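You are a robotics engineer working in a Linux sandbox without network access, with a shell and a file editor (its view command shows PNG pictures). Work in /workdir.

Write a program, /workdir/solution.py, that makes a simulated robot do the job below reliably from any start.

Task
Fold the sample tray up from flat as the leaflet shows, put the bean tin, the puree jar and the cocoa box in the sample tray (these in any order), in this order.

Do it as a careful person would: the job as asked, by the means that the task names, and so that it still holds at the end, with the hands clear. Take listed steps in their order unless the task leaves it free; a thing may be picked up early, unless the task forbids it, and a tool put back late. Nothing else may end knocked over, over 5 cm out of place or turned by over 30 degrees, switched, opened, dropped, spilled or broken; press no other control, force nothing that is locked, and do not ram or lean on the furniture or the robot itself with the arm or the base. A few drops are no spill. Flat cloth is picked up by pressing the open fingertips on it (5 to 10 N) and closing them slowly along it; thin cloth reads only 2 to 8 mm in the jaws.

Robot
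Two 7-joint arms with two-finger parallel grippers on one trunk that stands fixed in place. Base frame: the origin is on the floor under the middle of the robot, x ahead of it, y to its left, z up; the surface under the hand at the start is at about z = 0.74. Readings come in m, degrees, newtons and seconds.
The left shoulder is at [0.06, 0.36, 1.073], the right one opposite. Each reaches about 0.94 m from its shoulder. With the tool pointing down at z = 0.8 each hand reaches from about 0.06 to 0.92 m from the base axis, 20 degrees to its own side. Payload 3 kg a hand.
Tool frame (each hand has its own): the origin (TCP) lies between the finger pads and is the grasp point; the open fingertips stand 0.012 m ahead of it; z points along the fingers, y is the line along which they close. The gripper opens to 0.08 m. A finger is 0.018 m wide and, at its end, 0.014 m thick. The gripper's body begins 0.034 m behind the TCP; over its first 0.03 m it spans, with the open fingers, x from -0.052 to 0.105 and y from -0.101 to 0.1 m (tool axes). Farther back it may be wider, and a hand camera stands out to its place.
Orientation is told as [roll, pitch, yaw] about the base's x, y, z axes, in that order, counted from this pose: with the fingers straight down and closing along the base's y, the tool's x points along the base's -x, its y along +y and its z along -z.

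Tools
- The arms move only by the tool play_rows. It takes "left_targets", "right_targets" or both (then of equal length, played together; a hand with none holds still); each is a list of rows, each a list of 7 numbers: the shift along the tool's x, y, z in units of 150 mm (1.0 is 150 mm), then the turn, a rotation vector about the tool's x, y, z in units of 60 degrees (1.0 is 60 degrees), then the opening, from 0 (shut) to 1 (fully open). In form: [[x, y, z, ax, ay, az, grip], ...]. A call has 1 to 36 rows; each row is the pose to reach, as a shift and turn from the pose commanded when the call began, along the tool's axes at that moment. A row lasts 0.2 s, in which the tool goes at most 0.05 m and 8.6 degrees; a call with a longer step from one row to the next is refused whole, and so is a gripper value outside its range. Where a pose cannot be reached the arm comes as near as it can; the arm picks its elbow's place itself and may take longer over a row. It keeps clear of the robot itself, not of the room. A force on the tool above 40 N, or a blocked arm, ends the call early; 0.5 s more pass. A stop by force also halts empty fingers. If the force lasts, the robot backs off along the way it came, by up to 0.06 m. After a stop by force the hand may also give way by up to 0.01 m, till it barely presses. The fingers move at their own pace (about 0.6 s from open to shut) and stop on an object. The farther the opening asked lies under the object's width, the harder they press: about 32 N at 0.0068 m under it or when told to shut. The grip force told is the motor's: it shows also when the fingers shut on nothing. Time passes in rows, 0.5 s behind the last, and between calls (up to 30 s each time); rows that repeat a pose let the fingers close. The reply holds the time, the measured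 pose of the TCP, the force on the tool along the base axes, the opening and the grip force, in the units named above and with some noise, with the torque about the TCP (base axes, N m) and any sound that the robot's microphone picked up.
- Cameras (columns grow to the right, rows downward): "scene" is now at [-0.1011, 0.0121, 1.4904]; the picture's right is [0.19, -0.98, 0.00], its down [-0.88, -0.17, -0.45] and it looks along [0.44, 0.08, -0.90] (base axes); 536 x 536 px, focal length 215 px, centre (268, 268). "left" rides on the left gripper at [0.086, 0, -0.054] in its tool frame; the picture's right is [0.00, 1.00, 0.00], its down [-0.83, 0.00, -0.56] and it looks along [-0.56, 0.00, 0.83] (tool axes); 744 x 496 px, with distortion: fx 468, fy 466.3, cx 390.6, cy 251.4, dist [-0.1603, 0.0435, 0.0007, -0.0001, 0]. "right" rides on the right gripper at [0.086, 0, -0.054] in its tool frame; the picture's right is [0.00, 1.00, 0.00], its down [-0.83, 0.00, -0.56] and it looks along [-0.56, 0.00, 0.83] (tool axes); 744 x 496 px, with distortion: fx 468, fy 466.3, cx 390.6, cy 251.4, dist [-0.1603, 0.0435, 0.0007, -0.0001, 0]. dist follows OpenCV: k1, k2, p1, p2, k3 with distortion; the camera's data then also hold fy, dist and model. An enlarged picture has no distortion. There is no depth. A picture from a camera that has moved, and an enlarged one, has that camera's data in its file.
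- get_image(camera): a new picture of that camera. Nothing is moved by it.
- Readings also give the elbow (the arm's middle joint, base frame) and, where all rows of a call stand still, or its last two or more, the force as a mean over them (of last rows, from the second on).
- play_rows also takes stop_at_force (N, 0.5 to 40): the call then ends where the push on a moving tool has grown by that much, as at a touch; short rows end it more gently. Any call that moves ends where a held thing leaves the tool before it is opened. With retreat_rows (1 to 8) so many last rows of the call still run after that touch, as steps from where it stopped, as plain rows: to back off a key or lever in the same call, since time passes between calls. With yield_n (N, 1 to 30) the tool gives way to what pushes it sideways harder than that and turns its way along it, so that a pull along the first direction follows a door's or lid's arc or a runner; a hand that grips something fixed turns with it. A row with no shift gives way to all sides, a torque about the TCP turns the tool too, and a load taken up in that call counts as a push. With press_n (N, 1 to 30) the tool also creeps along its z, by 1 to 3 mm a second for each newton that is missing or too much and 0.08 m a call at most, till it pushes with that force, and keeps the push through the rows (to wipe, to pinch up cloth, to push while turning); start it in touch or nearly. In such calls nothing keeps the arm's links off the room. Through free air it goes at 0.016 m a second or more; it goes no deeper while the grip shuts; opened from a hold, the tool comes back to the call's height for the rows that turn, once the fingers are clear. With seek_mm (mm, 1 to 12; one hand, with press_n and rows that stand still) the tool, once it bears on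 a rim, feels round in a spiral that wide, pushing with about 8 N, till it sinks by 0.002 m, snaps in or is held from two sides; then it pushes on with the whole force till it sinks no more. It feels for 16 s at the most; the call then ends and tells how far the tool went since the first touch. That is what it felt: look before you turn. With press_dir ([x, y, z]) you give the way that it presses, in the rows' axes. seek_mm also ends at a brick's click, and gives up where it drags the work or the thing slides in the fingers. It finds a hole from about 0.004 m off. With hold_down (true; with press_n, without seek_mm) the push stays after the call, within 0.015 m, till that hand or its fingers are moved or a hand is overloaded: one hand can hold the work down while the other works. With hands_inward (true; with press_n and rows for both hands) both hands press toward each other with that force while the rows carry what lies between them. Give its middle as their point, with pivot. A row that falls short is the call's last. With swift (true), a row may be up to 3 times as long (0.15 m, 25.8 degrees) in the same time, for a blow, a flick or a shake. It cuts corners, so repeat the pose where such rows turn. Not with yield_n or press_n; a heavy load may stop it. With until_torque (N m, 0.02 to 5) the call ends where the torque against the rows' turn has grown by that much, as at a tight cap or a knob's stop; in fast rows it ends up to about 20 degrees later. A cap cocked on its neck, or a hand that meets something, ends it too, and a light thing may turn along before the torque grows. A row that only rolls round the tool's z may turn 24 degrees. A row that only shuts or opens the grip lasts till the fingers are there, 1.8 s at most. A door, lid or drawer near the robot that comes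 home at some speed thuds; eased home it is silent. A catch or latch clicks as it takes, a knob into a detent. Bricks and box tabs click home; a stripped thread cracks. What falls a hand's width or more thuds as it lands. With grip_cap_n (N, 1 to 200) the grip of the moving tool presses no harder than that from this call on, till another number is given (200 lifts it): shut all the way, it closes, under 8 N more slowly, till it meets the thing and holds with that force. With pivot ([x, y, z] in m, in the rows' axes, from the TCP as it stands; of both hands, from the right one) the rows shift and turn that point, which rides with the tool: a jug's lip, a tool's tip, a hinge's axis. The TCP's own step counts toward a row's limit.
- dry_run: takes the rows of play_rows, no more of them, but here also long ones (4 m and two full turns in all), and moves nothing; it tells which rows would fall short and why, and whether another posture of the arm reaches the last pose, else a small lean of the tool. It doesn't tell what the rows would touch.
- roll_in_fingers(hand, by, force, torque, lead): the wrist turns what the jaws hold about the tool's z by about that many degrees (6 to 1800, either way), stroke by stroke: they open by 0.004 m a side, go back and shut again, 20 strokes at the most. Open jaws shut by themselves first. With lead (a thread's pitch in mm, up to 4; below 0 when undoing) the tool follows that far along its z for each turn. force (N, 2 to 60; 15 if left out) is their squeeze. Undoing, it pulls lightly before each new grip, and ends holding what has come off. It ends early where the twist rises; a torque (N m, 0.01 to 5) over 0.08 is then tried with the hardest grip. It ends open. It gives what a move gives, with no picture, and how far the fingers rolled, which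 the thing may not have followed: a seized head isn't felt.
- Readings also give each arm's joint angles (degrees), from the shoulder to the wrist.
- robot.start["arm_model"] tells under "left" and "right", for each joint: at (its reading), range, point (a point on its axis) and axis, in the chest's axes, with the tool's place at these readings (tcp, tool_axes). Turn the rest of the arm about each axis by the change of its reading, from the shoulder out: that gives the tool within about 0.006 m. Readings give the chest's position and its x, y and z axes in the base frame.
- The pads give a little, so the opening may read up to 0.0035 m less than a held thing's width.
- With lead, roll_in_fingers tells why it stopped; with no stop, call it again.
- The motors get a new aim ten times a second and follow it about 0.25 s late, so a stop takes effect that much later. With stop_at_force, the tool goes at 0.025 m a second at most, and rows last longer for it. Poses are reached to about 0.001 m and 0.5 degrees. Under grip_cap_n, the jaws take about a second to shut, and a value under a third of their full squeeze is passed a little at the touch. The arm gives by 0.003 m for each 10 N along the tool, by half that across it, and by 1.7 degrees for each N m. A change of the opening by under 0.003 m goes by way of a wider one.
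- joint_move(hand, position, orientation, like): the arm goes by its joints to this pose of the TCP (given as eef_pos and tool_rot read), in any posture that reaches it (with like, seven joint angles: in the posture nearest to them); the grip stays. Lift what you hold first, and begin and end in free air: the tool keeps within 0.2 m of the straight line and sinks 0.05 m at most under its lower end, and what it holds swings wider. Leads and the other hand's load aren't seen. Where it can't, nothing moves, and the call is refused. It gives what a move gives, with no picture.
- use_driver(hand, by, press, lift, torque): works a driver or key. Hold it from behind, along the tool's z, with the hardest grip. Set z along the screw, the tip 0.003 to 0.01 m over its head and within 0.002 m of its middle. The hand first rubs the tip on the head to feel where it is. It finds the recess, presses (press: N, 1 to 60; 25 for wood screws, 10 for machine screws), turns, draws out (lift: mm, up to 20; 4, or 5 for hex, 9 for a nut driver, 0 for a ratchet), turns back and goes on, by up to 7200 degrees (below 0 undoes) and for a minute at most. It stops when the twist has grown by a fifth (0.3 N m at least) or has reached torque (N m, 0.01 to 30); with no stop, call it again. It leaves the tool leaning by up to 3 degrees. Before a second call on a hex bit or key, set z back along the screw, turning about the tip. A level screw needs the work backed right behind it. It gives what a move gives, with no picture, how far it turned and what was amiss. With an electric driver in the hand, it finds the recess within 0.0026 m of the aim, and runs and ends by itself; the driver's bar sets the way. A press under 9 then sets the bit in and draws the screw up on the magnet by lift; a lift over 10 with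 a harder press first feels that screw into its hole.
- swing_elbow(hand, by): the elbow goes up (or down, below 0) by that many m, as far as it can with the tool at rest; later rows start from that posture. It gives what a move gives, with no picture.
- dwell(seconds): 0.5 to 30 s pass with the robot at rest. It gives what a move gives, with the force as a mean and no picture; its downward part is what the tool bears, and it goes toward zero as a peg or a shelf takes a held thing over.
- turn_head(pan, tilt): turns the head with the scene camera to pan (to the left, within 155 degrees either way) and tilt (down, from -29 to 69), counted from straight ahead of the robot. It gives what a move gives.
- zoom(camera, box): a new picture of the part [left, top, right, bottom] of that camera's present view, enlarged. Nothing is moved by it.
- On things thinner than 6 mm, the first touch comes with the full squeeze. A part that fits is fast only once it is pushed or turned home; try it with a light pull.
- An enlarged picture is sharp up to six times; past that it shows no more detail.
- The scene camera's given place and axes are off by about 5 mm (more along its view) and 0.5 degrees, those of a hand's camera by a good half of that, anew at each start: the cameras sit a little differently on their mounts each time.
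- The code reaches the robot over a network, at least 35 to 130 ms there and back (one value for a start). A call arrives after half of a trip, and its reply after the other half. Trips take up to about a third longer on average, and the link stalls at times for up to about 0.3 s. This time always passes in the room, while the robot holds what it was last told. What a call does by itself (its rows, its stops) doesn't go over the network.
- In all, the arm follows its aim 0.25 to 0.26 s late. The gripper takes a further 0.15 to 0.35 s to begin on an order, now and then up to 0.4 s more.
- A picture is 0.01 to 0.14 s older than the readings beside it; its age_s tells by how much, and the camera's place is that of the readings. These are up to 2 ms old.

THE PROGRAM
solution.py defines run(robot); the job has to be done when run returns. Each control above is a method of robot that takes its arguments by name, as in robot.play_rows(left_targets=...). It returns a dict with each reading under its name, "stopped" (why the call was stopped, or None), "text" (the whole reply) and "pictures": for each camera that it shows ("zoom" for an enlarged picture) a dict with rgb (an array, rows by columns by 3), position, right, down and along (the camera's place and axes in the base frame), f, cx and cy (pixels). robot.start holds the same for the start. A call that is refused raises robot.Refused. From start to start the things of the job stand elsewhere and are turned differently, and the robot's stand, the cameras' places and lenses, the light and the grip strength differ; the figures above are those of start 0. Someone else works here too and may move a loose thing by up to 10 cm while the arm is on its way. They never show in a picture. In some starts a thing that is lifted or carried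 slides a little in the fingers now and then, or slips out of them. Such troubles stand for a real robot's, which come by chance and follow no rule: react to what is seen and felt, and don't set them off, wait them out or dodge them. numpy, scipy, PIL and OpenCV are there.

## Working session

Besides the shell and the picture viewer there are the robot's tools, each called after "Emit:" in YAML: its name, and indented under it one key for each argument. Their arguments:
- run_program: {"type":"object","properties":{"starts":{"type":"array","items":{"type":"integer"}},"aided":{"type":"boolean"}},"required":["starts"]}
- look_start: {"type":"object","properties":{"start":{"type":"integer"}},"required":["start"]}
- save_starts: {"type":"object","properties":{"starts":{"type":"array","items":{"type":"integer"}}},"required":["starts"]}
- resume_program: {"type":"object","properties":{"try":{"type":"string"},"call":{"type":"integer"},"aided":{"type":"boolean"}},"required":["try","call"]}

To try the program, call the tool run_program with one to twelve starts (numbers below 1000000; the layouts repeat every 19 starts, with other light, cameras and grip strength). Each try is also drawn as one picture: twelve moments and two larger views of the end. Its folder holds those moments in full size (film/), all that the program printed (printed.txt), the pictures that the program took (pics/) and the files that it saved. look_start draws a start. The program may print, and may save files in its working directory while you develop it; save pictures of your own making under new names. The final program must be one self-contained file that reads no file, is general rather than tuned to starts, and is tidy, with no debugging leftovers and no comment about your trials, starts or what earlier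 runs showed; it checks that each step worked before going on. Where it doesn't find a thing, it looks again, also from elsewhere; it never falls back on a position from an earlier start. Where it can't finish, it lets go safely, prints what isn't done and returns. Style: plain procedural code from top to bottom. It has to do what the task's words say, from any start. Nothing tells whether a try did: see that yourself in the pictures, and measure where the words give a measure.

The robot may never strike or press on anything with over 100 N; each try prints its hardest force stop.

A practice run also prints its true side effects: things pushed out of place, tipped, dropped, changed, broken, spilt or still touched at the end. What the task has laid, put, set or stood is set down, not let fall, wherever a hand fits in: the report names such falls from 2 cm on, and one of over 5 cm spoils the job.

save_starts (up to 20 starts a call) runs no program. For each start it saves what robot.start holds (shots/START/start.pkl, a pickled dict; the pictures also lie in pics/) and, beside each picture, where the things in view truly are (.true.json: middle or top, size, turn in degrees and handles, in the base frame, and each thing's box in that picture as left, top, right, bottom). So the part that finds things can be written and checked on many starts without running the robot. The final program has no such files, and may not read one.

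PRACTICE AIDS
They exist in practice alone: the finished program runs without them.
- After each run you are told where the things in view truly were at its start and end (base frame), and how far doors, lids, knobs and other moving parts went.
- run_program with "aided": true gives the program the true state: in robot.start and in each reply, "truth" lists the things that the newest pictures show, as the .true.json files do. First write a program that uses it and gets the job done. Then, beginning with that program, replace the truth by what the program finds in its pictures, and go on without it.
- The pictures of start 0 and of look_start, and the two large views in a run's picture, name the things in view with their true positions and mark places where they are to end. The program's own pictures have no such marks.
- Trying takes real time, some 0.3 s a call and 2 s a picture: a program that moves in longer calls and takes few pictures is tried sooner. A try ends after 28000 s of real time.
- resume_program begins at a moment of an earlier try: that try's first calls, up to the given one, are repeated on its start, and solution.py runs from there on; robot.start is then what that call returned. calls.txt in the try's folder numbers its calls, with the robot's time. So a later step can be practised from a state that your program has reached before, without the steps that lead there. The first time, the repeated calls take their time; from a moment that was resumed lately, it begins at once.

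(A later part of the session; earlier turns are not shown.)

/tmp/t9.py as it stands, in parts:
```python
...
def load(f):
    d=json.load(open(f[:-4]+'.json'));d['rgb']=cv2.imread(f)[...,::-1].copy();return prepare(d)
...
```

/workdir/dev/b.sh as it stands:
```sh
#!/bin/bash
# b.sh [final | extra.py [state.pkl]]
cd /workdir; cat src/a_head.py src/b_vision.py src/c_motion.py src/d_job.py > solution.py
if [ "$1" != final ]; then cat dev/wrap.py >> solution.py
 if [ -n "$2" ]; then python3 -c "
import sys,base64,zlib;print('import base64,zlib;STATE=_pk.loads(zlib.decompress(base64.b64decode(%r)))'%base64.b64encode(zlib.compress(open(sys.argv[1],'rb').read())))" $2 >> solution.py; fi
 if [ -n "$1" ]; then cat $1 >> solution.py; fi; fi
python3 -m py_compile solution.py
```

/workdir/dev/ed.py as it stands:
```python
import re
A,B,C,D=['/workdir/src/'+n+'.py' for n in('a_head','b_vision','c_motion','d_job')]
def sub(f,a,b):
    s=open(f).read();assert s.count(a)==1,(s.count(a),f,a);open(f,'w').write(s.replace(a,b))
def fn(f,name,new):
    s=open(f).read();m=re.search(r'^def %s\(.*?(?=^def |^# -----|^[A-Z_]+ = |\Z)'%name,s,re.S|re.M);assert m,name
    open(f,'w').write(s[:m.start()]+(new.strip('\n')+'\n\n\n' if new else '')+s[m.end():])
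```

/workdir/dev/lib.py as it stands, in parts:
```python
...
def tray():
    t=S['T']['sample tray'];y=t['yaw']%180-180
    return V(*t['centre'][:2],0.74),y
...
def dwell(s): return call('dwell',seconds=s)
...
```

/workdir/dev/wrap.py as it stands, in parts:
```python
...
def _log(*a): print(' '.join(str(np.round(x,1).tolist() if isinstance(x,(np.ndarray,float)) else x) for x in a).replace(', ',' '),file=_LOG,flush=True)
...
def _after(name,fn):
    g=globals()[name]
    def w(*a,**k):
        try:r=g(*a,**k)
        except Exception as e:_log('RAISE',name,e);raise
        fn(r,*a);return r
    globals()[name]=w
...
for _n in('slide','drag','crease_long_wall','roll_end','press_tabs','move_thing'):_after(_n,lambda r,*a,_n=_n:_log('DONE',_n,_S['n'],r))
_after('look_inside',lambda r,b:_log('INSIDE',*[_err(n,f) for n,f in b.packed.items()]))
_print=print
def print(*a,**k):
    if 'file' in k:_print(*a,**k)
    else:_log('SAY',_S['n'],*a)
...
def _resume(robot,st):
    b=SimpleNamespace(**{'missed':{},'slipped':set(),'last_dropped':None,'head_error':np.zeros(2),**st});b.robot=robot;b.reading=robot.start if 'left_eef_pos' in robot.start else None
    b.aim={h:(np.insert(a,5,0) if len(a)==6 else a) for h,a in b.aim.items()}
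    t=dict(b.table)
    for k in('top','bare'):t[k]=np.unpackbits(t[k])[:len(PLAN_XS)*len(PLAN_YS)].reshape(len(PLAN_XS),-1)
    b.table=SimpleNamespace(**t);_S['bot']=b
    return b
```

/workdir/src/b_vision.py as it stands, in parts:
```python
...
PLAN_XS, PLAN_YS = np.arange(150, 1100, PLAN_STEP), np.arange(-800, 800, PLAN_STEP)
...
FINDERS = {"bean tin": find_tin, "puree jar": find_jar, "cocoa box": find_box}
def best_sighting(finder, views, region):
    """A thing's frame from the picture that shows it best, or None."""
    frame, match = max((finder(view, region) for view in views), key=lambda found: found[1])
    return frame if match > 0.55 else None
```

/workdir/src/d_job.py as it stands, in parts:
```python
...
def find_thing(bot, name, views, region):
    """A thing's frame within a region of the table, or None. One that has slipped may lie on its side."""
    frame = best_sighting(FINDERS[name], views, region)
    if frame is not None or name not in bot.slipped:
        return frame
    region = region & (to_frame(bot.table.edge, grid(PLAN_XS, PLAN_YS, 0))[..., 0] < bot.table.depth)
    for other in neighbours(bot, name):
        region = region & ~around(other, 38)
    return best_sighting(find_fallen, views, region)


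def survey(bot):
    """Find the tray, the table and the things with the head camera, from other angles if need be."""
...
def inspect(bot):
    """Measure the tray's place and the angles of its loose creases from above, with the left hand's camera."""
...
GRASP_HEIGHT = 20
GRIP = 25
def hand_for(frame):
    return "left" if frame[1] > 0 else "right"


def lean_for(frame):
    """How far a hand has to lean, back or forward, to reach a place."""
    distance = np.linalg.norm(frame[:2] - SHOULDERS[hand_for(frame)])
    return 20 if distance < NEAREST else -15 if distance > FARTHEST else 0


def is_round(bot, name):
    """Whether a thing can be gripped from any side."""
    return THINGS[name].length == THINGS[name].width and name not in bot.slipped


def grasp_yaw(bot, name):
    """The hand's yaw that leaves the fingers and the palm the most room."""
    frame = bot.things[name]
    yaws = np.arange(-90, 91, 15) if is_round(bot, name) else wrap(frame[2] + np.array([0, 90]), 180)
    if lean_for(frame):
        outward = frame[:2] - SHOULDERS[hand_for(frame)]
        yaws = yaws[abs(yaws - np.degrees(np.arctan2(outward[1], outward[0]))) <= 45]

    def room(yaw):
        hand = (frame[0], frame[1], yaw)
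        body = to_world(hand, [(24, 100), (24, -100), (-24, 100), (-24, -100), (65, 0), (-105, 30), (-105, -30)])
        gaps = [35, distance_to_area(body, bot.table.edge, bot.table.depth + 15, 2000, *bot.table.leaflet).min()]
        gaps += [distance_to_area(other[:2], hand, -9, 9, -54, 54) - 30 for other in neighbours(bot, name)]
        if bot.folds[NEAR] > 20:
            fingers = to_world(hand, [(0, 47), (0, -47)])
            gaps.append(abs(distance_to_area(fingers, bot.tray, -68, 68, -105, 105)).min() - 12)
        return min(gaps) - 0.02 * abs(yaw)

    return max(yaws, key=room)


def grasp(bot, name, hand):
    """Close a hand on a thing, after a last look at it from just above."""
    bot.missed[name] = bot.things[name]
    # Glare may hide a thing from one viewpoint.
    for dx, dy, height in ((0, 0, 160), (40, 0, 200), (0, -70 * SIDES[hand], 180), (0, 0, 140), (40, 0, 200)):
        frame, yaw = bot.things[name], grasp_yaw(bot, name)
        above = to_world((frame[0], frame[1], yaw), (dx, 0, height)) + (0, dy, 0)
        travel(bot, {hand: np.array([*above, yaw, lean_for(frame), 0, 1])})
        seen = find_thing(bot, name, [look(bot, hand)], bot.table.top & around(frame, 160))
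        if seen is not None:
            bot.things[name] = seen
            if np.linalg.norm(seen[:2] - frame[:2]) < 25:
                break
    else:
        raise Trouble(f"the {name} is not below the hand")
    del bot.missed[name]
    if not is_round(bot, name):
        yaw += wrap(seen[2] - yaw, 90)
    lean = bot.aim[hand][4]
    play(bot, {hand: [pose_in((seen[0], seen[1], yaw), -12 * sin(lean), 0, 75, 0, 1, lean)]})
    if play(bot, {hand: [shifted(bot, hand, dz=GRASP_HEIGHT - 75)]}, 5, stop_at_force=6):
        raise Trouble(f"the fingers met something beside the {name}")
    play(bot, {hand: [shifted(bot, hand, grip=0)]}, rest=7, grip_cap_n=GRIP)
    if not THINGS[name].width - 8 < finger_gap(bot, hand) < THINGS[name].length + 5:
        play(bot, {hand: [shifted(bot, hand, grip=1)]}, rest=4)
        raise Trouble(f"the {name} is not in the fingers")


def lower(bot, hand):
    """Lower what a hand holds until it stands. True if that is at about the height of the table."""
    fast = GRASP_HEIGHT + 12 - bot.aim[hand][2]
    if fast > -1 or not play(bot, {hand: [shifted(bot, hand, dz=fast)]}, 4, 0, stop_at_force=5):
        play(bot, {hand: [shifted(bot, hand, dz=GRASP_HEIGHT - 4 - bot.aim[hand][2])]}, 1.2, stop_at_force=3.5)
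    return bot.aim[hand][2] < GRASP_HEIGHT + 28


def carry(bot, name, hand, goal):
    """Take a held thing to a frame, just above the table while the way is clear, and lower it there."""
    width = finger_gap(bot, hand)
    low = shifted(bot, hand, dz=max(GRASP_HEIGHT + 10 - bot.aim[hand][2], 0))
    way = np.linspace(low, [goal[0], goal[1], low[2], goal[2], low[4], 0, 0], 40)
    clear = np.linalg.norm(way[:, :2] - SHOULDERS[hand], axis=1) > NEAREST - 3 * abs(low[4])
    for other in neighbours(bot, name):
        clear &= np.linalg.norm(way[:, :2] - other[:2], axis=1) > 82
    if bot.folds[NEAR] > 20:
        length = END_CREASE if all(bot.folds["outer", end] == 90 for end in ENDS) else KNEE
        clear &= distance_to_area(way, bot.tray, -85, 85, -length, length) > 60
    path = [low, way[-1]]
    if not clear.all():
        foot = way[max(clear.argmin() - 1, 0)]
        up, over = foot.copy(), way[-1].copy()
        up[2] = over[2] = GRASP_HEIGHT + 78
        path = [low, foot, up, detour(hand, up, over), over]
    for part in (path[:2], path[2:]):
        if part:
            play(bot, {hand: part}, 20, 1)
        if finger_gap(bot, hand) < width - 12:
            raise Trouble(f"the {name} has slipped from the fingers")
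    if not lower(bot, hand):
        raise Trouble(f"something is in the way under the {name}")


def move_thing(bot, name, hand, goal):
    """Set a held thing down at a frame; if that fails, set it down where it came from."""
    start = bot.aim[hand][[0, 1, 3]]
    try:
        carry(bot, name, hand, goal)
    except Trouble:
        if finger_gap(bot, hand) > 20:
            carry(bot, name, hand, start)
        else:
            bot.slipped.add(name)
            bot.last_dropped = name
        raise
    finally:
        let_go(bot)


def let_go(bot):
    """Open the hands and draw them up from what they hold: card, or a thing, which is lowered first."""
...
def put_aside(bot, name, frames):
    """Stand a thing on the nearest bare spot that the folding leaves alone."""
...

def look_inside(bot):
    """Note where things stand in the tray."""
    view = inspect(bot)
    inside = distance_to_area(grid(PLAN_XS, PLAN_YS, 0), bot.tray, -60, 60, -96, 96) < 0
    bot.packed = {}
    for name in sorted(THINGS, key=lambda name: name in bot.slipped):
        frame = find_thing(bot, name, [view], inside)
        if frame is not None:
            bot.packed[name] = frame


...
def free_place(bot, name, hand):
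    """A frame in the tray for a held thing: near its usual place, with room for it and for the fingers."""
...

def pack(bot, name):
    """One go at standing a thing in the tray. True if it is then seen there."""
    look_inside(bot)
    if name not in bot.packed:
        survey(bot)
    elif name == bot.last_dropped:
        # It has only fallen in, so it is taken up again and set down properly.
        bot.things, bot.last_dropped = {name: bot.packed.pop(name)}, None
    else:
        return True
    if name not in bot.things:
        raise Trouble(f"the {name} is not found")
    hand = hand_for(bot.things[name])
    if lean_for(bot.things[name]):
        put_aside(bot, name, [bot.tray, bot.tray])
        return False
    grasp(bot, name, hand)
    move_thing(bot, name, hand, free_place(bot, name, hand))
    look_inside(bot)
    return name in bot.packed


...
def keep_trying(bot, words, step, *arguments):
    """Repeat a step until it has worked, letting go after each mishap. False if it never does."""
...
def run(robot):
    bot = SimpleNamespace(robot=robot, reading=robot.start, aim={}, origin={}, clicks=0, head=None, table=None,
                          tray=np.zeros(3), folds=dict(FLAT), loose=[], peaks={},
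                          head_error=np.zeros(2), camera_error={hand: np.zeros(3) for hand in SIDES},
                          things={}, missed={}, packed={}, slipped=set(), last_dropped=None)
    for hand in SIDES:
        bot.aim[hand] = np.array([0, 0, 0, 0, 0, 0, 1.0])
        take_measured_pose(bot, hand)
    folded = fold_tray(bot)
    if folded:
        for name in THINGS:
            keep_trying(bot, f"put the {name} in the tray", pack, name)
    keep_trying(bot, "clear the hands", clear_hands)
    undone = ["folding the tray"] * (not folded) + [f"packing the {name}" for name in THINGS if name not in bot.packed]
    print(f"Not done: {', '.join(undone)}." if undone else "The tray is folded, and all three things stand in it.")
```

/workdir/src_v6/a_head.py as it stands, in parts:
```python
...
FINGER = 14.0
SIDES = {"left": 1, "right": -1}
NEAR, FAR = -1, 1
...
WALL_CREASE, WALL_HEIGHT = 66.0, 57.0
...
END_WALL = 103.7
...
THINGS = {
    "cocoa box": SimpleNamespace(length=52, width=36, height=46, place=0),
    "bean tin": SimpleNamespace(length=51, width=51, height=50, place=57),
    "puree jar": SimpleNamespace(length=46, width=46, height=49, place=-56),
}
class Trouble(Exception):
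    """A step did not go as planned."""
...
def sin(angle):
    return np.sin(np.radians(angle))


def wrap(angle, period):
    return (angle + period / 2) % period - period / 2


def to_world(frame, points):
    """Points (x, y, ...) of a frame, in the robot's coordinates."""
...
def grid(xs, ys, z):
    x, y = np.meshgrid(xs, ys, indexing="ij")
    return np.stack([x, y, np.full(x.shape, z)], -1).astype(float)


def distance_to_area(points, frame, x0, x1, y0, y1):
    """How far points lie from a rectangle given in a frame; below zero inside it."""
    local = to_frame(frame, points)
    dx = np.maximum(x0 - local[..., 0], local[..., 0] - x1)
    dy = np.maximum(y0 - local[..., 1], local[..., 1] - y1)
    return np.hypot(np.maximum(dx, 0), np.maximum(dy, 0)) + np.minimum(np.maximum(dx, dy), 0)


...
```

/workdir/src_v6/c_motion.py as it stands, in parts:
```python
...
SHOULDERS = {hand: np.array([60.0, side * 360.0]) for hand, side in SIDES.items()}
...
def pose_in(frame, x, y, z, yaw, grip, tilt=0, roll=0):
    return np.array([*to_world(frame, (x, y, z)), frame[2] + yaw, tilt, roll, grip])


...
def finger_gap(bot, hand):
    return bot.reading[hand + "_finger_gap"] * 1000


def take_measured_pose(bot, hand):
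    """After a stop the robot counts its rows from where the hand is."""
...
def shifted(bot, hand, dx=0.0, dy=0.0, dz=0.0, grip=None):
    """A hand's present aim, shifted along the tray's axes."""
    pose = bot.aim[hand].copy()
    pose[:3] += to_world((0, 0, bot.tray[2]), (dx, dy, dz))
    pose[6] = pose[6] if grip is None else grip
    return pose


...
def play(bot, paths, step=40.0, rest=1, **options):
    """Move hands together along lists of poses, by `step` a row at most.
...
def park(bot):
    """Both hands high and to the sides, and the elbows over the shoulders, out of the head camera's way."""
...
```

```bash
cd /workdir && cat > /tmp/e.py <<'E'
exec(open('/workdir/dev/ed.py').read())
sub(D,'''def grasp_yaw(bot, name):
    """The hand's yaw that leaves the fingers and the palm the most room."""
    frame = bot.things[name]
''','''def in_tray(bot, frame):
    return bot.folds[NEAR] > 20 and distance_to_area(frame[:2], bot.tray, -60, 60, -96, 96) < 0


def opening_for(bot, name):
    """How wide the fingers open to go down round a thing: there is little room for them in the tray."""
    return THINGS[name].length + 12 if in_tray(bot, bot.things[name]) else 80


def grasp_yaw(bot, name):
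    """The hand's yaw that leaves the fingers and the palm the most room."""
    frame, spread = bot.things[name], opening_for(bot, name) / 2 + FINGER
''')
sub(D,'''distance_to_area(other[:2], hand, -9, 9, -54, 54) - 30''','''distance_to_area(other[:2], hand, -9, 9, -spread, spread) - 30''')
sub(D,'''            fingers = to_world(hand, [(0, 47), (0, -47)])
            gaps.append(abs(distance_to_area(fingers, bot.tray, -68, 68, -105, 105)).min() - 12)
''','''            # The fingers are thicker at the height of the walls' tops.
            fingers = to_world(hand, list(product((-9, 9), (-spread - 8, spread + 8))))
            outside = distance_to_area(fingers, bot.tray, -WALL_CREASE, WALL_CREASE, -END_WALL, END_WALL)
            gaps.append((-outside if in_tray(bot, frame) else outside).min() - 2)
''')
sub(D,'''    lean = bot.aim[hand][4]
    play(bot, {hand: [pose_in((seen[0], seen[1], yaw), -12 * sin(lean), 0, 75, 0, 1, lean)]})
''','''    lean, opening = bot.aim[hand][4], opening_for(bot, name) / 80
    play(bot, {hand: [pose_in((seen[0], seen[1], yaw), -12 * sin(lean), 0, 75, 0, opening, lean)]}, rest=3)
''')
sub(D,'''        play(bot, {hand: [shifted(bot, hand, grip=1)]}, rest=4)
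        raise Trouble(f"the {name} is not in the fingers")''','''        play(bot, {hand: [shifted(bot, hand, grip=opening)]}, rest=4)
        raise Trouble(f"the {name} is not in the fingers")''')
sub(D,'''        carry(bot, name, hand, goal)
    except Trouble:''','''        carry(bot, name, hand, goal)
        bot.dropped.discard(name)
    except Trouble:''')
sub(D,"            bot.last_dropped = name\n","            bot.dropped.add(name)\n")
sub(D,"last_dropped=None","dropped=set()")
fn(D,'look_inside','''
def take_stock(bot, wanted):
    """Note where things stand in the tray. If one that belongs there is not seen, look over the whole table."""
    view = inspect(bot)
    inside = distance_to_area(grid(PLAN_XS, PLAN_YS, 0), bot.tray, -60, 60, -96, 96) < 0
    expected, bot.packed = {wanted, *bot.packed}, {}
    for name in sorted(THINGS, key=lambda name: name in bot.slipped):
        frame = find_thing(bot, name, [view], inside)
        if frame is not None:
            bot.packed[name] = frame
    if expected - set(bot.packed):
        survey(bot)
        # Glare may hide a thing from above that the head camera sees in the tray.
        for name in [name for name, frame in bot.things.items() if in_tray(bot, frame)]:
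            bot.packed[name] = bot.things.pop(name)
''')
fn(D,'pack','''
def pack(bot, name):
    """One go at standing a thing in the tray. True if it is then seen there."""
    take_stock(bot, name)
    if name in bot.packed:
        if name not in bot.dropped:
            return True
        # It has only fallen in, so it is taken up again and set down properly.
        bot.things[name] = bot.packed.pop(name)
    if name not in bot.things:
        raise Trouble(f"the {name} is not found")
    hand = hand_for(bot.things[name])
    if lean_for(bot.things[name]):
        put_aside(bot, name, [bot.tray, bot.tray])
        return False
    grasp(bot, name, hand)
    move_thing(bot, name, hand, free_place(bot, name, hand))
    take_stock(bot, name)
    return name in bot.packed
''')
sub('/workdir/dev/wrap.py',"_after('look_inside',lambda r,b:","_after('take_stock',lambda r,b,*a:")
sub('/workdir/dev/wrap.py',"'last_dropped':None","'dropped':set()")
E
python3 /tmp/e.py && diff src_v6/d_job.py src/d_job.py | head -120; cat dev/r6.py; grep -n "INSPECT" runs/067_start1014/log.txt | tail -3; ls runs/067_start1014 | head -30
```

```text
118a119,127
> def in_tray(bot, frame):
>     return bot.folds[NEAR] > 20 and distance_to_area(frame[:2], bot.tray, -60, 60, -96, 96) < 0
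> 
> 
> def opening_for(bot, name):
>     """How wide the fingers open to go down round a thing: there is little room for them in the tray."""
>     return THINGS[name].length + 12 if in_tray(bot, bot.things[name]) else 80
> 
> 
121c130
<     frame = bot.things[name]
---
>     frame, spread = bot.things[name], opening_for(bot, name) / 2 + FINGER
131c140
<         gaps += [distance_to_area(other[:2], hand, -9, 9, -54, 54) - 30 for other in neighbours(bot, name)]
---
>         gaps += [distance_to_area(other[:2], hand, -9, 9, -spread, spread) - 30 for other in neighbours(bot, name)]
133,134c142,145
<             fingers = to_world(hand, [(0, 47), (0, -47)])
<             gaps.append(abs(distance_to_area(fingers, bot.tray, -68, 68, -105, 105)).min() - 12)
---
>             # The fingers are thicker at the height of the walls' tops.
>             fingers = to_world(hand, list(product((-9, 9), (-spread - 8, spread + 8))))
>             outside = distance_to_area(fingers, bot.tray, -WALL_CREASE, WALL_CREASE, -END_WALL, END_WALL)
>             gaps.append((-outside if in_tray(bot, frame) else outside).min() - 2)
158,159c169,170
<     lean = bot.aim[hand][4]
<     play(bot, {hand: [pose_in((seen[0], seen[1], yaw), -12 * sin(lean), 0, 75, 0, 1, lean)]})
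---
>     lean, opening = bot.aim[hand][4], opening_for(bot, name) / 80
>     play(bot, {hand: [pose_in((seen[0], seen[1], yaw), -12 * sin(lean), 0, 75, 0, opening, lean)]}, rest=3)
164c175
<         play(bot, {hand: [shifted(bot, hand, grip=1)]}, rest=4)
---
>         play(bot, {hand: [shifted(bot, hand, grip=opening)]}, rest=4)
206a218
>         bot.dropped.discard(name)
212c224
<             bot.last_dropped = name
---
>             bot.dropped.add(name)
605,606c617,618
< def look_inside(bot):
<     """Note where things stand in the tray."""
---
> def take_stock(bot, wanted):
>     """Note where things stand in the tray. If one that belongs there is not seen, look over the whole table."""
609c621
<     bot.packed = {}
---
>     expected, bot.packed = {wanted, *bot.packed}, {}
613a626,630
>     if expected - set(bot.packed):
>         survey(bot)
>         # Glare may hide a thing from above that the head camera sees in the tray.
>         for name in [name for name, frame in bot.things.items() if in_tray(bot, frame)]:
>             bot.packed[name] = bot.things.pop(name)
649,652c666,669
<     look_inside(bot)
<     if name not in bot.packed:
<         survey(bot)
<     elif name == bot.last_dropped:
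---
>     take_stock(bot, name)
>     if name in bot.packed:
>         if name not in bot.dropped:
>             return True
654,656c671
<         bot.things, bot.last_dropped = {name: bot.packed.pop(name)}, None
<     else:
<         return True
---
>         bot.things[name] = bot.packed.pop(name)
665c680
<     look_inside(bot)
---
>     take_stock(bot, name)
725c740
<                           things={}, missed={}, packed={}, slipped=set(), last_dropped=None)
---
>                           things={}, missed={}, packed={}, slipped=set(), dropped=set())
def pick(robot):
    r=robot.get_image(camera='scene');t=_S['T']['sample tray']['centre']
    st=min(STATES,key=lambda s:np.hypot(s['tray'][0]-t[0]*1e3,s['tray'][1]-t[1]*1e3))
    bot=_resume(robot,st);bot.reading=robot.dwell(seconds=0.5)
    for h in SIDES:take_measured_pose(bot,h)
    return bot
def ang(bot,tag=''):
    for n in list(_S['T']):
        if n.endswith((' outer wall',' wall top',' inner wall')):_S['T'].pop(n)
    bot.robot.get_image(camera='scene');bot.robot.get_image(camera='right')
    T=_S['T'];g=lambda h:[round(T.get(f'sample tray {h} {n}',{}).get('now',-99)) for n in('outer wall','wall top','inner wall')]
    _log('ANG',tag,g('right'),g('left'),np.round(to_frame(bot.tray,measured(bot,'right')[0]),0),force(bot,'right'))
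550:INSPECT 488 [408.9 1.1 -0.7] [88 87] TRUE [409 1 0.0] bw=87 fw=88 lbe=90 lfe=90 liw=92 low=90 lwt=87 rbe=90 rfe=90 riw=92 row=90 rwt=87
555:INSPECT 491 [408.9 1.1 -0.7] [88 87] TRUE [409 1 0.0] bw=87 fw=88 lbe=90 lfe=90 liw=92 low=90 lwt=87 rbe=90 rfe=90 riw=92 row=90 rwt=87
582:INSPECT 513 [408.9 1.1 -0.7] [87 87] TRUE [409 1 0.0] bw=87 fw=88 lbe=90 lfe=90 liw=92 low=90 lwt=87 rbe=90 rfe=90 riw=92 row=90 rwt=87
calls.txt
film
film.png
log.txt
pics
printed.txt
solution.py
state113.pkl
state148.pkl
state182.pkl
state192.pkl
state208.pkl
state236.pkl
state246.pkl
state267.pkl
state288.pkl
state297.pkl
state320.pkl
state331.pkl
state378.pkl
state388.pkl
state438.pkl
state441.pkl
state464.pkl
state467.pkl
state488.pkl
state491.pkl
state513.pkl
```

```bash
cd /workdir && cat > /tmp/e.py <<'E'
exec(open('/workdir/dev/ed.py').read())
s=open(D).read()
a=s.index("    lean, opening = bot.aim[hand][4]");b=s.index("def lower(")
s=s[:a]+'''    lean, opening = bot.aim[hand][4], opening_for(bot, name) / 80
    over = pose_in((seen[0], seen[1], yaw), -12 * sin(lean), 0, 75, 0, opening, lean)
    play(bot, {hand: [over]}, rest=3)
    touched = play(bot, {hand: [shifted(bot, hand, dz=GRASP_HEIGHT - 75)]}, 5, stop_at_force=6)
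    if not touched:
        play(bot, {hand: [shifted(bot, hand, grip=0)]}, rest=7, grip_cap_n=GRIP)
        if THINGS[name].width - 8 < finger_gap(bot, hand) < THINGS[name].length + 5:
            return
        play(bot, {hand: [shifted(bot, hand, grip=opening)]}, rest=4)
    play(bot, {hand: [over]}, 15, 0)
    raise Trouble(f"the fingers met something beside the {name}" if touched else f"the {name} is not in the fingers")


'''+s[b:]
open(D,'w').write(s)
E
python3 /tmp/e.py; cat > dev/r7.py <<'E'
def main(robot):
    STATE.pop('last_dropped',None)
    bot=_resume(robot,STATE);bot.reading=robot.dwell(seconds=0.5)
    for h in SIDES:take_measured_pose(bot,h)
    def again(name):
        bot.slipped.add(name);bot.dropped.add(name)
        _log('RESULT',name,keep_trying(bot,'redo '+name,pack,name))
    for name in THINGS:again(name)
    for name,p in(('bean tin',(20,58,-90)),('puree jar',(-22,-66,90)),('cocoa box',(12,0,20))):
        take_stock(bot,name);bot.things[name]=bot.packed.pop(name);h=hand_for(bot.things[name])
        try:
            grasp(bot,name,h);move_thing(bot,name,h,(*to_world(bot.tray,p[:2]),bot.tray[2]+p[2]))
        except Trouble as t:_log('SETUP',t);let_go(bot)
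        again(name)
    park(bot)
E
dev/b.sh dev/r7.py runs/067_start1014/state513.pkl; tail -12 runs/067_start1014/log.txt | cut -c1-200
```

```text
#509 let_go<move_thing r [-1.0 -55.3 23.0] F [-0.1 -0.1 -0.1] g63.2 t1003 j-24,15
#510 let_go<move_thing r [-1.9 -55.8 87.9] F [-0.3 -0.3 0.4] g63.2 t1004 j-24,23
DONE move_thing 510 None
#511 travel<look_down l [2.0 15.8 212.8] F [-0.3 -0.7 0.1] g80.1 r [-1.2 -519.8 318.1] F [0.2 -0.4 -1.0] g80.0 t1010 j11,-2
#512 travel<look_down l [2.1 14.4 212.9] F [-0.7 0.2 0.8] g80.1 r [-1.1 -520.7 318.1] F [-0.1 0.9 0.1] g80.0 t1012 j11,-2
#513 look_down<inspect get_image left
INSPECT 513 [408.9 1.1 -0.7] [87 87] TRUE [409 1 0.0] bw=87 fw=88 lbe=90 lfe=90 liw=92 low=90 lwt=87 rbe=90 rfe=90 riw=92 row=90 rwt=87
INSIDE box [410 1 -91] e-1,0,0 tin [410 60 0] e-1,1 jar [407 -57 0] e0,-1
#514 travel<park l [-16.7 518.9 321.1] F [-0.9 -1.1 0.2] g80.1 t1016 j-24,-2
#515 travel<park l [-15.9 519.0 319.8] F [-0.2 0.5 0.2] g80.1 t1018 j-24,-2
SAY 515 The tray is folded and all three things stand in it.
END 515 cpu 37.5 wall 23:34:06 from 23:19:16
```

Emit:
resume_program:
  try: "067_start1014"
  call: 513
  aided: true

```text
start 1014: the program ran to its end; ended at 1543 s after 268 calls; force stops 0; side effects: none; picture: runs/071_start1014/film.png
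truly, at the start (base frame, m): sample tray middle [0.495, 0.129, 0.741], turned -93.0 degrees; bean tin middle [0.367, 0.384, 0.765], turned -105.0 degrees; sample tray inside top [0.499, 0.129, 0.742], turned -93.0 degrees; puree jar middle [0.53, -0.154, 0.764], turned 101.0 degrees; cocoa box middle [0.377, -0.363, 0.763], turned 157.0 degrees; sample tray left wall top middle [0.504, 0.294, 0.741], turned to 0.0 degrees (shut 90.0, open 0.0); sample tray left outer wall middle [0.502, 0.263, 0.741], turned to 0.0 degrees (shut 90.0, open 0.0); sample tray left back ear middle [0.595, 0.256, 0.741], turned to 0.0 degrees (shut 90.0, open 0.0); sample tray left inner wall middle [0.506, 0.324, 0.741], turned to 0.0 degrees (shut 90.0, open 0.0); sample tray left front ear middle [0.41, 0.267, 0.741], turned to 0.0 degrees (shut 90.0, open 0.0); sample tray back wall middle [0.589, 0.124, 0.741], turned to 0.0 degrees (shut 90.0, open 0.0); leaflet middle [0.739, 0.073, 0.873], turned -89.0 degrees; sample tray front wall middle [0.4, 0.134, 0.741], turned to 0.0 degrees (shut 90.0, open 0.0); sample tray right inner wall middle [0.483, -0.066, 0.741], turned to 0.0 degrees (shut 90.0, open 0.0); sample tray right wall top middle [0.485, -0.036, 0.741], turned to 0.0 degrees (shut 90.0, open 0.0); sample tray right outer wall middle [0.487, -0.005, 0.741], turned to 0.0 degrees (shut 90.0, open 0.0)
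truly, at the end (base frame, m): sample tray middle [0.423, 0.005, 0.741], turned -97.0 degrees; bean tin middle [0.426, 0.061, 0.767], turned 153.0 degrees; sample tray inside top [0.427, 0.005, 0.742], turned -97.0 degrees; puree jar middle [0.415, -0.051, 0.766], turned -176.0 degrees; cocoa box middle [0.422, 0.007, 0.765], turned 174.0 degrees
truly, parts that move: sample tray left wall top turns from 90 (shut) to 0 (open) degrees: 0 at the start, 0 to 88.3 on the way, 87 at the end; sample tray left outer wall turns from 90 (shut) to 0 (open) degrees: 0 at the start, -0.1 to 90.6 on the way, 89.5 at the end; sample tray left back ear turns from 90 (shut) to 0 (open) degrees: 0 at the start, -26 to 147.5 on the way, 89.5 at the end; sample tray left inner wall turns from 90 (shut) to 0 (open) degrees: 0 at the start, 0 to 138 on the way, 92.3 at the end; sample tray left front ear turns from 90 (shut) to 0 (open) degrees: 0 at the start, -21.6 to 148.5 on the way, 89.6 at the end; sample tray back wall turns from 90 (shut) to 0 (open) degrees: 0 at the start, 0 to 148.4 on the way, 84.6 at the end; sample tray front wall turns from 90 (shut) to 0 (open) degrees: 0 at the start, 0 to 146.9 on the way, 87.7 at the end; sample tray right inner wall turns from 90 (shut) to 0 (open) degrees: 0 at the start, 0 to 137.1 on the way, 92 at the end
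```

```bash
cd /workdir && grep -E "^(GRASP|SAY|RESULT|SETUP|INSIDE|CRASH|RAISE|SURVEY)|stopped" runs/071_start1014/log.txt | cut -c1-190
```

```text
INSIDE tin [410 60 0] e-1,1 jar [407 -57 0] e0,-1 box [410 1 -91] e-1,0,0
GRASP 11 box [411 2 -91] e1,1,0 left yaw 89.0 gap 50.9
#15 lower<carry l [-0.2 -0.7 20.0] F [0.0 -0.1 0.2] g50.9 stopped in row 12 (left hand): F changed by as much as was asked t1048 j-16,-2
INSIDE tin [410 60 0] e-1,1 jar [407 -57 0] e0,-1 box [408 2 -92] e-1,1,-0
RESULT cocoa box True
INSIDE jar [407 -57 0] e0,-1 box [408 2 -90] e-1,1,0 tin [410 60 0] e-1,1
GRASP 32 tin [410 60 0] e-1,1 left yaw -90.0 gap 50.6
#36 lower<carry l [1.2 56.9 20.4] F [-0.1 -0.4 -0.4] g50.6 stopped in row 13 (left hand): F changed by as much as was asked t1088 j-19,-2
INSIDE jar [407 -57 0] e0,-1 box [408 2 -92] e-1,1,-0 tin [410 58 0] e-1,1
RESULT bean tin True
INSIDE box [408 2 -92] e-1,1,-0 tin [410 58 0] e-1,1 jar [407 -57 0] e0,-1
RAISE grasp a pose is out of reach
SAY 47 Trying to redo puree jar: a pose is out of reach.
INSIDE box [408 2 -91] e-1,1,0 tin [410 58 0] e-1,1 jar [407 -57 0] e-0,-1
RAISE grasp a pose is out of reach
SAY 53 Trying to redo puree jar: a pose is out of reach.
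INSIDE box [408 2 -91] e-1,1,0 tin [410 58 0] e-1,1 jar [407 -57 0] e0,-1
RAISE grasp a pose is out of reach
SAY 59 Trying to redo puree jar: a pose is out of reach.
INSIDE box [408 2 -91] e-1,1,0 tin [410 58 0] e-1,1 jar [407 -57 0] e-0,-1
RAISE grasp a pose is out of reach
SAY 64 Trying to redo puree jar: a pose is out of reach.
INSIDE box [408 2 -90] e-1,1,0 tin [410 58 0] e-1,1 jar [407 -57 0] e0,-1
RAISE grasp a pose is out of reach
SAY 70 Trying to redo puree jar: a pose is out of reach.
INSIDE box [408 2 -91] e-1,1,0 tin [410 58 0] e-1,1 jar [407 -57 0] e0,-1
RAISE grasp a pose is out of reach
SAY 76 Trying to redo puree jar: a pose is out of reach.
INSIDE box [408 2 -90] e-1,1,0 tin [410 58 0] e-1,1 jar [407 -57 0] e0,-1
RAISE grasp a pose is out of reach
SAY 82 Trying to redo puree jar: a pose is out of reach.
INSIDE box [408 2 -90] e-1,1,0 tin [410 58 0] e-1,1 jar [407 -57 0] e0,-1
RAISE grasp a pose is out of reach
SAY 88 Trying to redo puree jar: a pose is out of reach.
INSIDE box [408 2 -91] e-1,1,0 tin [410 58 0] e-1,1 jar [407 -57 0] e0,-1
RAISE grasp a pose is out of reach
SAY 94 Trying to redo puree jar: a pose is out of reach.
SAY 94 Could not redo puree jar.
RESULT puree jar False
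INSIDE box [408 2 -90] e-1,1,0 tin [410 58 0] e-1,1 jar [407 -57 0] e0,-1
GRASP 106 tin [410 58 0] e0,1 left yaw -90.0 gap 50.3
#110 lower<carry l [21.1 58.4 28.5] F [0.6 0.7 1.3] g50.3 stopped in row 5 (left hand): F changed by as much as was asked t1224 j-23,-2
INSIDE box [414 4 -93] e-1,0,0 tin [436 60 0] e0,1 jar [411 -55 0] e-0,-1
#122 grasp<pack l [17.3 57.1 29.1] F [0.2 -0.1 0.1] g62.9 stopped in row 11 (left hand): F changed by as much as was asked t1246 j-25,-2
RAISE grasp the fingers met something beside the bean tin
SAY 123 Trying to redo bean tin: the fingers met something beside the bean tin.
INSIDE box [416 5 -94] e-0,1,0 tin [438 60 0] e0,1 jar [411 -54 0] e0,-1
#132 grasp<pack l [16.7 56.5 26.7] F [-0.6 0.2 0.2] g63.1 stopped in row 12 (left hand): F changed by as much as was asked t1265 j-14,-2
RAISE grasp the fingers met something beside the bean tin
SAY 133 Trying to redo bean tin: the fingers met something beside the bean tin.
INSIDE box [416 5 -94] e-1,1,-0 tin [438 60 0] e-1,1 jar [411 -54 0] e-1,-1
#142 grasp<pack l [17.9 56.2 27.9] F [-0.4 1.1 2.3] g62.7 stopped in row 11 (left hand): F changed by as much as was asked t1283 j-15,-2
RAISE grasp the fingers met something beside the bean tin
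SAY 143 Trying to redo bean tin: the fingers met something beside the bean tin.
INSIDE box [417 5 -94] e-1,0,0 tin [440 60 0] e-1,1 jar [413 -53 0] e-0,-1
#152 grasp<pack l [17.3 56.3 27.1] F [-1.3 -0.2 1.1] g62.9 stopped in row 12 (left hand): F changed by as much as was asked t1302 j-16,-3
RAISE grasp the fingers met something beside the bean tin
SAY 153 Trying to redo bean tin: the fingers met something beside the bean tin.
INSIDE box [419 6 -95] e-1,1,0 tin [442 60 0] e-1,1 jar [413 -53 0] e-1,-1
GRASP 164 tin [442 60 0] e0,0 left yaw -90.0 gap 50.2
#168 lower<carry l [-0.3 56.6 19.7] F [-1.1 0.4 0.2] g50.2 stopped in row 13 (left hand): F changed by as much as was asked t1334 j-17,-3
INSIDE box [421 6 -96] e-1,0,0 tin [426 62 0] e0,1 jar [415 -52 0] e-0,-1
RESULT bean tin True
INSIDE box [421 6 -96] e-1,0,-0 tin [426 62 0] e0,1 jar [415 -53 0] e-0,-2
RAISE grasp a pose is out of reach
SETUP a pose is out of reach
INSIDE box [421 6 -97] e-1,-0,-1 tin [426 62 0] e0,1 jar [415 -53 0] e-0,-2
RAISE grasp a pose is out of reach
SAY 184 Trying to redo puree jar: a pose is out of reach.
INSIDE box [421 6 -96] e-1,0,0 tin [426 62 0] e0,1 jar [415 -53 0] e-0,-2
RAISE grasp a pose is out of reach
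SAY 189 Trying to redo puree jar: a pose is out of reach.
INSIDE box [421 6 -96] e-1,0,-0 tin [426 62 0] e0,1 jar [415 -52 0] e-0,-1
RAISE grasp a pose is out of reach
SAY 195 Trying to redo puree jar: a pose is out of reach.
INSIDE box [422 7 -96] e-0,1,-0 tin [426 62 0] e0,1 jar [415 -52 0] e-0,-1
RAISE grasp a pose is out of reach
SAY 200 Trying to redo puree jar: a pose is out of reach.
INSIDE box [421 6 -96] e-1,0,-0 tin [426 62 0] e0,1 jar [415 -53 0] e-0,-2
RAISE grasp a pose is out of reach
SAY 205 Trying to redo puree jar: a pose is out of reach.
INSIDE box [421 6 -96] e-1,0,0 tin [426 62 0] e0,1 jar [415 -53 0] e-0,-2
RAISE grasp a pose is out of reach
SAY 210 Trying to redo puree jar: a pose is out of reach.
INSIDE box [421 6 -97] e-1,-0,-1 tin [426 62 0] e0,1 jar [415 -53 0] e-0,-2
RAISE grasp a pose is out of reach
SAY 215 Trying to redo puree jar: a pose is out of reach.
INSIDE box [421 7 -96] e-1,1,-0 tin [426 62 0] e0,1 jar [415 -52 0] e-0,-1
RAISE grasp a pose is out of reach
SAY 220 Trying to redo puree jar: a pose is out of reach.
INSIDE box [421 6 -96] e-1,0,0 tin [426 62 0] e0,1 jar [415 -53 0] e-0,-2
RAISE grasp a pose is out of reach
SAY 225 Trying to redo puree jar: a pose is out of reach.
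SAY 225 Could not redo puree jar.
RESULT puree jar False
INSIDE box [421 6 -96] e-1,0,-0 tin [426 62 0] e0,1 jar [415 -52 0] e-0,-1
GRASP 236 box [422 6 -97] e-0,0,-1 left yaw 83.0 gap 51.1
#239 lower<carry l [12.3 -0.6 52.2] F [0.7 0.1 0.0] g51.1 stopped in row 14 (left hand): F changed by as much as was asked t1476 j-23,-3
#243 lower<carry l [-0.9 -0.2 19.5] F [-0.1 0.4 -0.7] g51.1 stopped in row 13 (left hand): F changed by as much as was asked t1488 j-28,-3
RAISE move_thing something is in the way under the cocoa box
SETUP something is in the way under the cocoa box
INSIDE box [421 5 -96] e-1,0,0 tin [426 62 0] e0,1 jar [415 -53 0] e-0,-2
GRASP 256 box [422 6 -98] e-1,1,-2 left yaw 82.5 gap 51.2
#260 lower<carry l [-0.0 -0.2 19.8] F [-1.3 0.6 -0.2] g51.2 stopped in row 12 (left hand): F changed by as much as was asked t1526 j-7,-3
INSIDE box [421 7 -96] e-1,0,-0 tin [426 62 0] e0,1 jar [415 -53 0] e-0,-2
RESULT cocoa box True
```

```bash
cd /workdir && grep -E "^#(46|47) " runs/071_start1014/log.txt | cut -c1-420; python3 -c "
import pickle,glob
s=pickle.load(open(sorted(glob.glob('shots/*/start.pkl'))[0],'rb'))
for h in('left','right'):
    m=s['arm_model'][h];j=m['joints'] if isinstance(m,dict) and 'joints' in m else m
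    print(h,[ (x['range']) for x in j] if isinstance(j,list) else j)
"; grep -h "^GRASP" runs/06[17]*/log.txt | awk '{for(i=1;i<=NF;i++) if($i=="yaw") print $(i-1),$4,$5,$(i+1)}' | tr -d '[' | awk '{s=($1=="left")?360:-360; d=atan2($3-s,$2-60)*57.3; printf "%s %.0f\n",$1,d-$4}' | sort -k2 -n | awk '{printf "%s:%s ",substr($1,1,1),$2}'
```

```text
#46 look_down<inspect get_image left
#47 travel<grasp r [-1.9 -116.3 181.6] F [0.4 -3.3 1.2] g79.9 right hand out of reach approached as far as the arm can: row 14 (row 14: the arm would meet the other arm; short by 0.027 m and 5.0 degrees) t1106 j-40,59
left {'at': [18.96, -6.95, 5.06, 125.89, 0.69, 61.03, 23.63], 'range': [[-164.0, 164.0], [-99.0, 99.0], [-164.0, 164.0], [6.0, 174.0], [-164.0, 164.0], [-33.0, 179.0], [-209.0, 119.0]], 'point': [[0.06, 0.36, 0.0], [0.06, 0.36, 0.0], [0.0239, 0.3724, 0.3137], [0.0986, 0.339, 0.3236], [0.4426, 0.1874, 0.2098], [0.4426, 0.1874, 0.2098], [0.5232, 0.1521, 0.1028]], 'axis': [[0.0, 0.0, -1.0], [0.3249, 0.9457, 0.0], [0.1144, -0.0393, -0.9927], [0.4064, 0.9136, 0.0107], [-0.8014, 0.3509, 0.4844], [0.4011, 0.916, 0.0001], [0.0001, -0.0001, 1.0]], 'slides': [False, False, False, False, False, False, False], 'tcp': [0.5232, 0.1521, 0.0028], 'tool_axes': [[-1.0, 0.0003, 0.0001], [0.0003, 1.0, 0.0001], [-0.0001, 0.0001, -1.0]]}
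right {'at': [7.26, 8.08, 4.72, 118.61, -0.82, 53.33, 12.43], 'range': [[-164.0, 164.0], [-99.0, 99.0], [-164.0, 164.0], [6.0, 174.0], [-164.0, 164.0], [-33.0, 179.0], [-209.0, 119.0]], 'point': [[0.06, -0.36, 0.0], [0.06, -0.36, 0.0], [0.1041, -0.3544, 0.3129], [0.184, -0.3374, 0.3013], [0.5331, -0.2617, 0.1381], [0.5331, -0.2617, 0.1381], [0.6191, -0.2427, 0.0312]], 'axis': [[0.0, 0.0, 1.0], [-0.1264, 0.992, 0.0], [0.1395, 0.0178, 0.9901], [-0.2067, 0.9783, 0.0116], [0.7833, 0.1726, -0.5972], [-0.2151, 0.9766, 0.0], [0.0001, 0.0, -1.0]], 'slides': [False, False, False, False, False, False, False], 'tcp': [0.6191, -0.2427, -0.0688], 'tool_axes': [[-1.0, 0.0002, -0.0001], [0.0002, 1.0, 0.0], [0.0001, 0.0, -1.0]]}
l:-68 r:-68 l:-44 r:-38 r:-36 r:-35 r:-31 r:-30 r:-29 r:-26 r:-23 r:-23 r:-21 r:-19 r:-18 r:-18 l:-11 l:-9 r:-9 r:-9 l:-8 l:-5 l:-5 r:-5 l:-1 l:-1 r:-1 r:-0 r:0 r:1 l:4 l:5 l:5 r:5 r:5 l:6 r:7 r:8 r:8 r:8 l:9 l:9 l:9 l:10 r:11 l:21 r:22 r:22 r:23 r:23 r:24 r:31 r:36 r:37 r:44 
```

```bash
cd /workdir && cat > /tmp/e.py <<'E'
exec(open('/workdir/dev/ed.py').read())
sub(D,'''        bot.things[name] = bot.packed.pop(name)
    if name not in bot.things:''','''        bot.things[name] = bot.packed.pop(name)
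        park(bot)
    if name not in bot.things:''')
sub(D,'''    if lean_for(frame):
        outward = frame[:2] - SHOULDERS[hand_for(frame)]
        yaws = yaws[abs(yaws - np.degrees(np.arctan2(outward[1], outward[0]))) <= 45]
''','''    dx, dy = frame[:2] - SHOULDERS[hand_for(frame)]
    outward = np.degrees(np.arctan2(dy, dx))
    # Where the wrist would reach its stop, the hand goes round the other way.
    yaws = yaws + 180 * (outward - yaws > 105)
    if lean_for(frame):
        yaws = yaws[abs(yaws - outward) <= 45]
''')
sub(D,'''    frame = best_sighting(FINDERS[name], views, region)
    if frame is not None or name not in bot.slipped:
        return frame
''','''    frame = best_sighting(FINDERS[name], views, region)
    bot.upright[name] = frame is not None
    if frame is not None or name not in bot.slipped:
        return frame
''')
sub(D,"THINGS[name].length == THINGS[name].width and name not in bot.slipped","THINGS[name].length == THINGS[name].width and (bot.upright[name] or name not in bot.slipped)")
sub(D,"packed={}, slipped=set()","packed={}, upright={}, slipped=set()")
sub('/workdir/dev/wrap.py',"'dropped':set()","'dropped':set(),'upright':{}")
sub('/workdir/dev/r7.py',"bot.things[name]=bot.packed.pop(name);h=","bot.things[name]=bot.packed.pop(name);park(bot);h=")
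sub('/workdir/dev/r7.py',"(20,58,-90)","(14,62,-60)")
sub('/workdir/dev/r7.py',"(-22,-66,90)","(-16,-62,70)")
sub('/workdir/dev/r7.py',"(12,0,20)","(8,0,80)")
E
python3 /tmp/e.py; dev/b.sh dev/r7.py runs/067_start1014/state513.pkl
```

```text
(no output)
```

Emit:
resume_program:
  try: "067_start1014"
  call: 513
  aided: true

```text
start 1014: the program ran to its end; ended at 1621 s after 280 calls; force stops 0; side effects: none; picture: runs/072_start1014/film.png
truly, at the start (base frame, m): sample tray middle [0.495, 0.129, 0.741], turned -93.0 degrees; bean tin middle [0.367, 0.384, 0.765], turned -105.0 degrees; sample tray inside top [0.499, 0.129, 0.742], turned -93.0 degrees; puree jar middle [0.53, -0.154, 0.764], turned 101.0 degrees; cocoa box middle [0.377, -0.363, 0.763], turned 157.0 degrees; sample tray left wall top middle [0.504, 0.294, 0.741], turned to 0.0 degrees (shut 90.0, open 0.0); sample tray left outer wall middle [0.502, 0.263, 0.741], turned to 0.0 degrees (shut 90.0, open 0.0); sample tray left back ear middle [0.595, 0.256, 0.741], turned to 0.0 degrees (shut 90.0, open 0.0); sample tray left inner wall middle [0.506, 0.324, 0.741], turned to 0.0 degrees (shut 90.0, open 0.0); sample tray left front ear middle [0.41, 0.267, 0.741], turned to 0.0 degrees (shut 90.0, open 0.0); sample tray back wall middle [0.589, 0.124, 0.741], turned to 0.0 degrees (shut 90.0, open 0.0); leaflet middle [0.739, 0.073, 0.873], turned -89.0 degrees; sample tray front wall middle [0.4, 0.134, 0.741], turned to 0.0 degrees (shut 90.0, open 0.0); sample tray right inner wall middle [0.483, -0.066, 0.741], turned to 0.0 degrees (shut 90.0, open 0.0); sample tray right wall top middle [0.485, -0.036, 0.741], turned to 0.0 degrees (shut 90.0,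 open 0.0); sample tray right outer wall middle [0.487, -0.005, 0.741], turned to 0.0 degrees (shut 90.0, open 0.0)
truly, at the end (base frame, m): sample tray middle [0.404, -0.005, 0.741], turned -90.0 degrees; bean tin middle [0.405, 0.051, 0.767], turned 13.0 degrees; sample tray inside top [0.408, -0.005, 0.742], turned -90.0 degrees; puree jar middle [0.406, -0.066, 0.766], turned -161.0 degrees; cocoa box middle [0.405, -0.011, 0.765], turned 2.0 degrees
truly, parts that move: sample tray left wall top turns from 90 (shut) to 0 (open) degrees: 0 at the start, 0 to 87.1 on the way, 86.9 at the end; sample tray left outer wall turns from 90 (shut) to 0 (open) degrees: 0 at the start, 0 to 89.5 on the way, 89.5 at the end; sample tray left back ear turns from 90 (shut) to 0 (open) degrees: 0 at the start, 0 to 89.6 on the way, 89.6 at the end; sample tray left inner wall turns from 90 (shut) to 0 (open) degrees: 0 at the start, 0 to 92.3 on the way, 92.3 at the end; sample tray left front ear turns from 90 (shut) to 0 (open) degrees: 0 at the start, 0 to 89.6 on the way, 89.6 at the end; sample tray back wall turns from 90 (shut) to 0 (open) degrees: 0 at the start, 0 to 87 on the way, 86.3 at the end; sample tray front wall turns from 90 (shut) to 0 (open) degrees: 0 at the start, 0 to 87.7 on the way, 87.5 at the end; sample tray right inner wall turns from 90 (shut) to 0 (open) degrees: 0 at the start, 0 to 92.1 on the way, 91.7 at the end
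```

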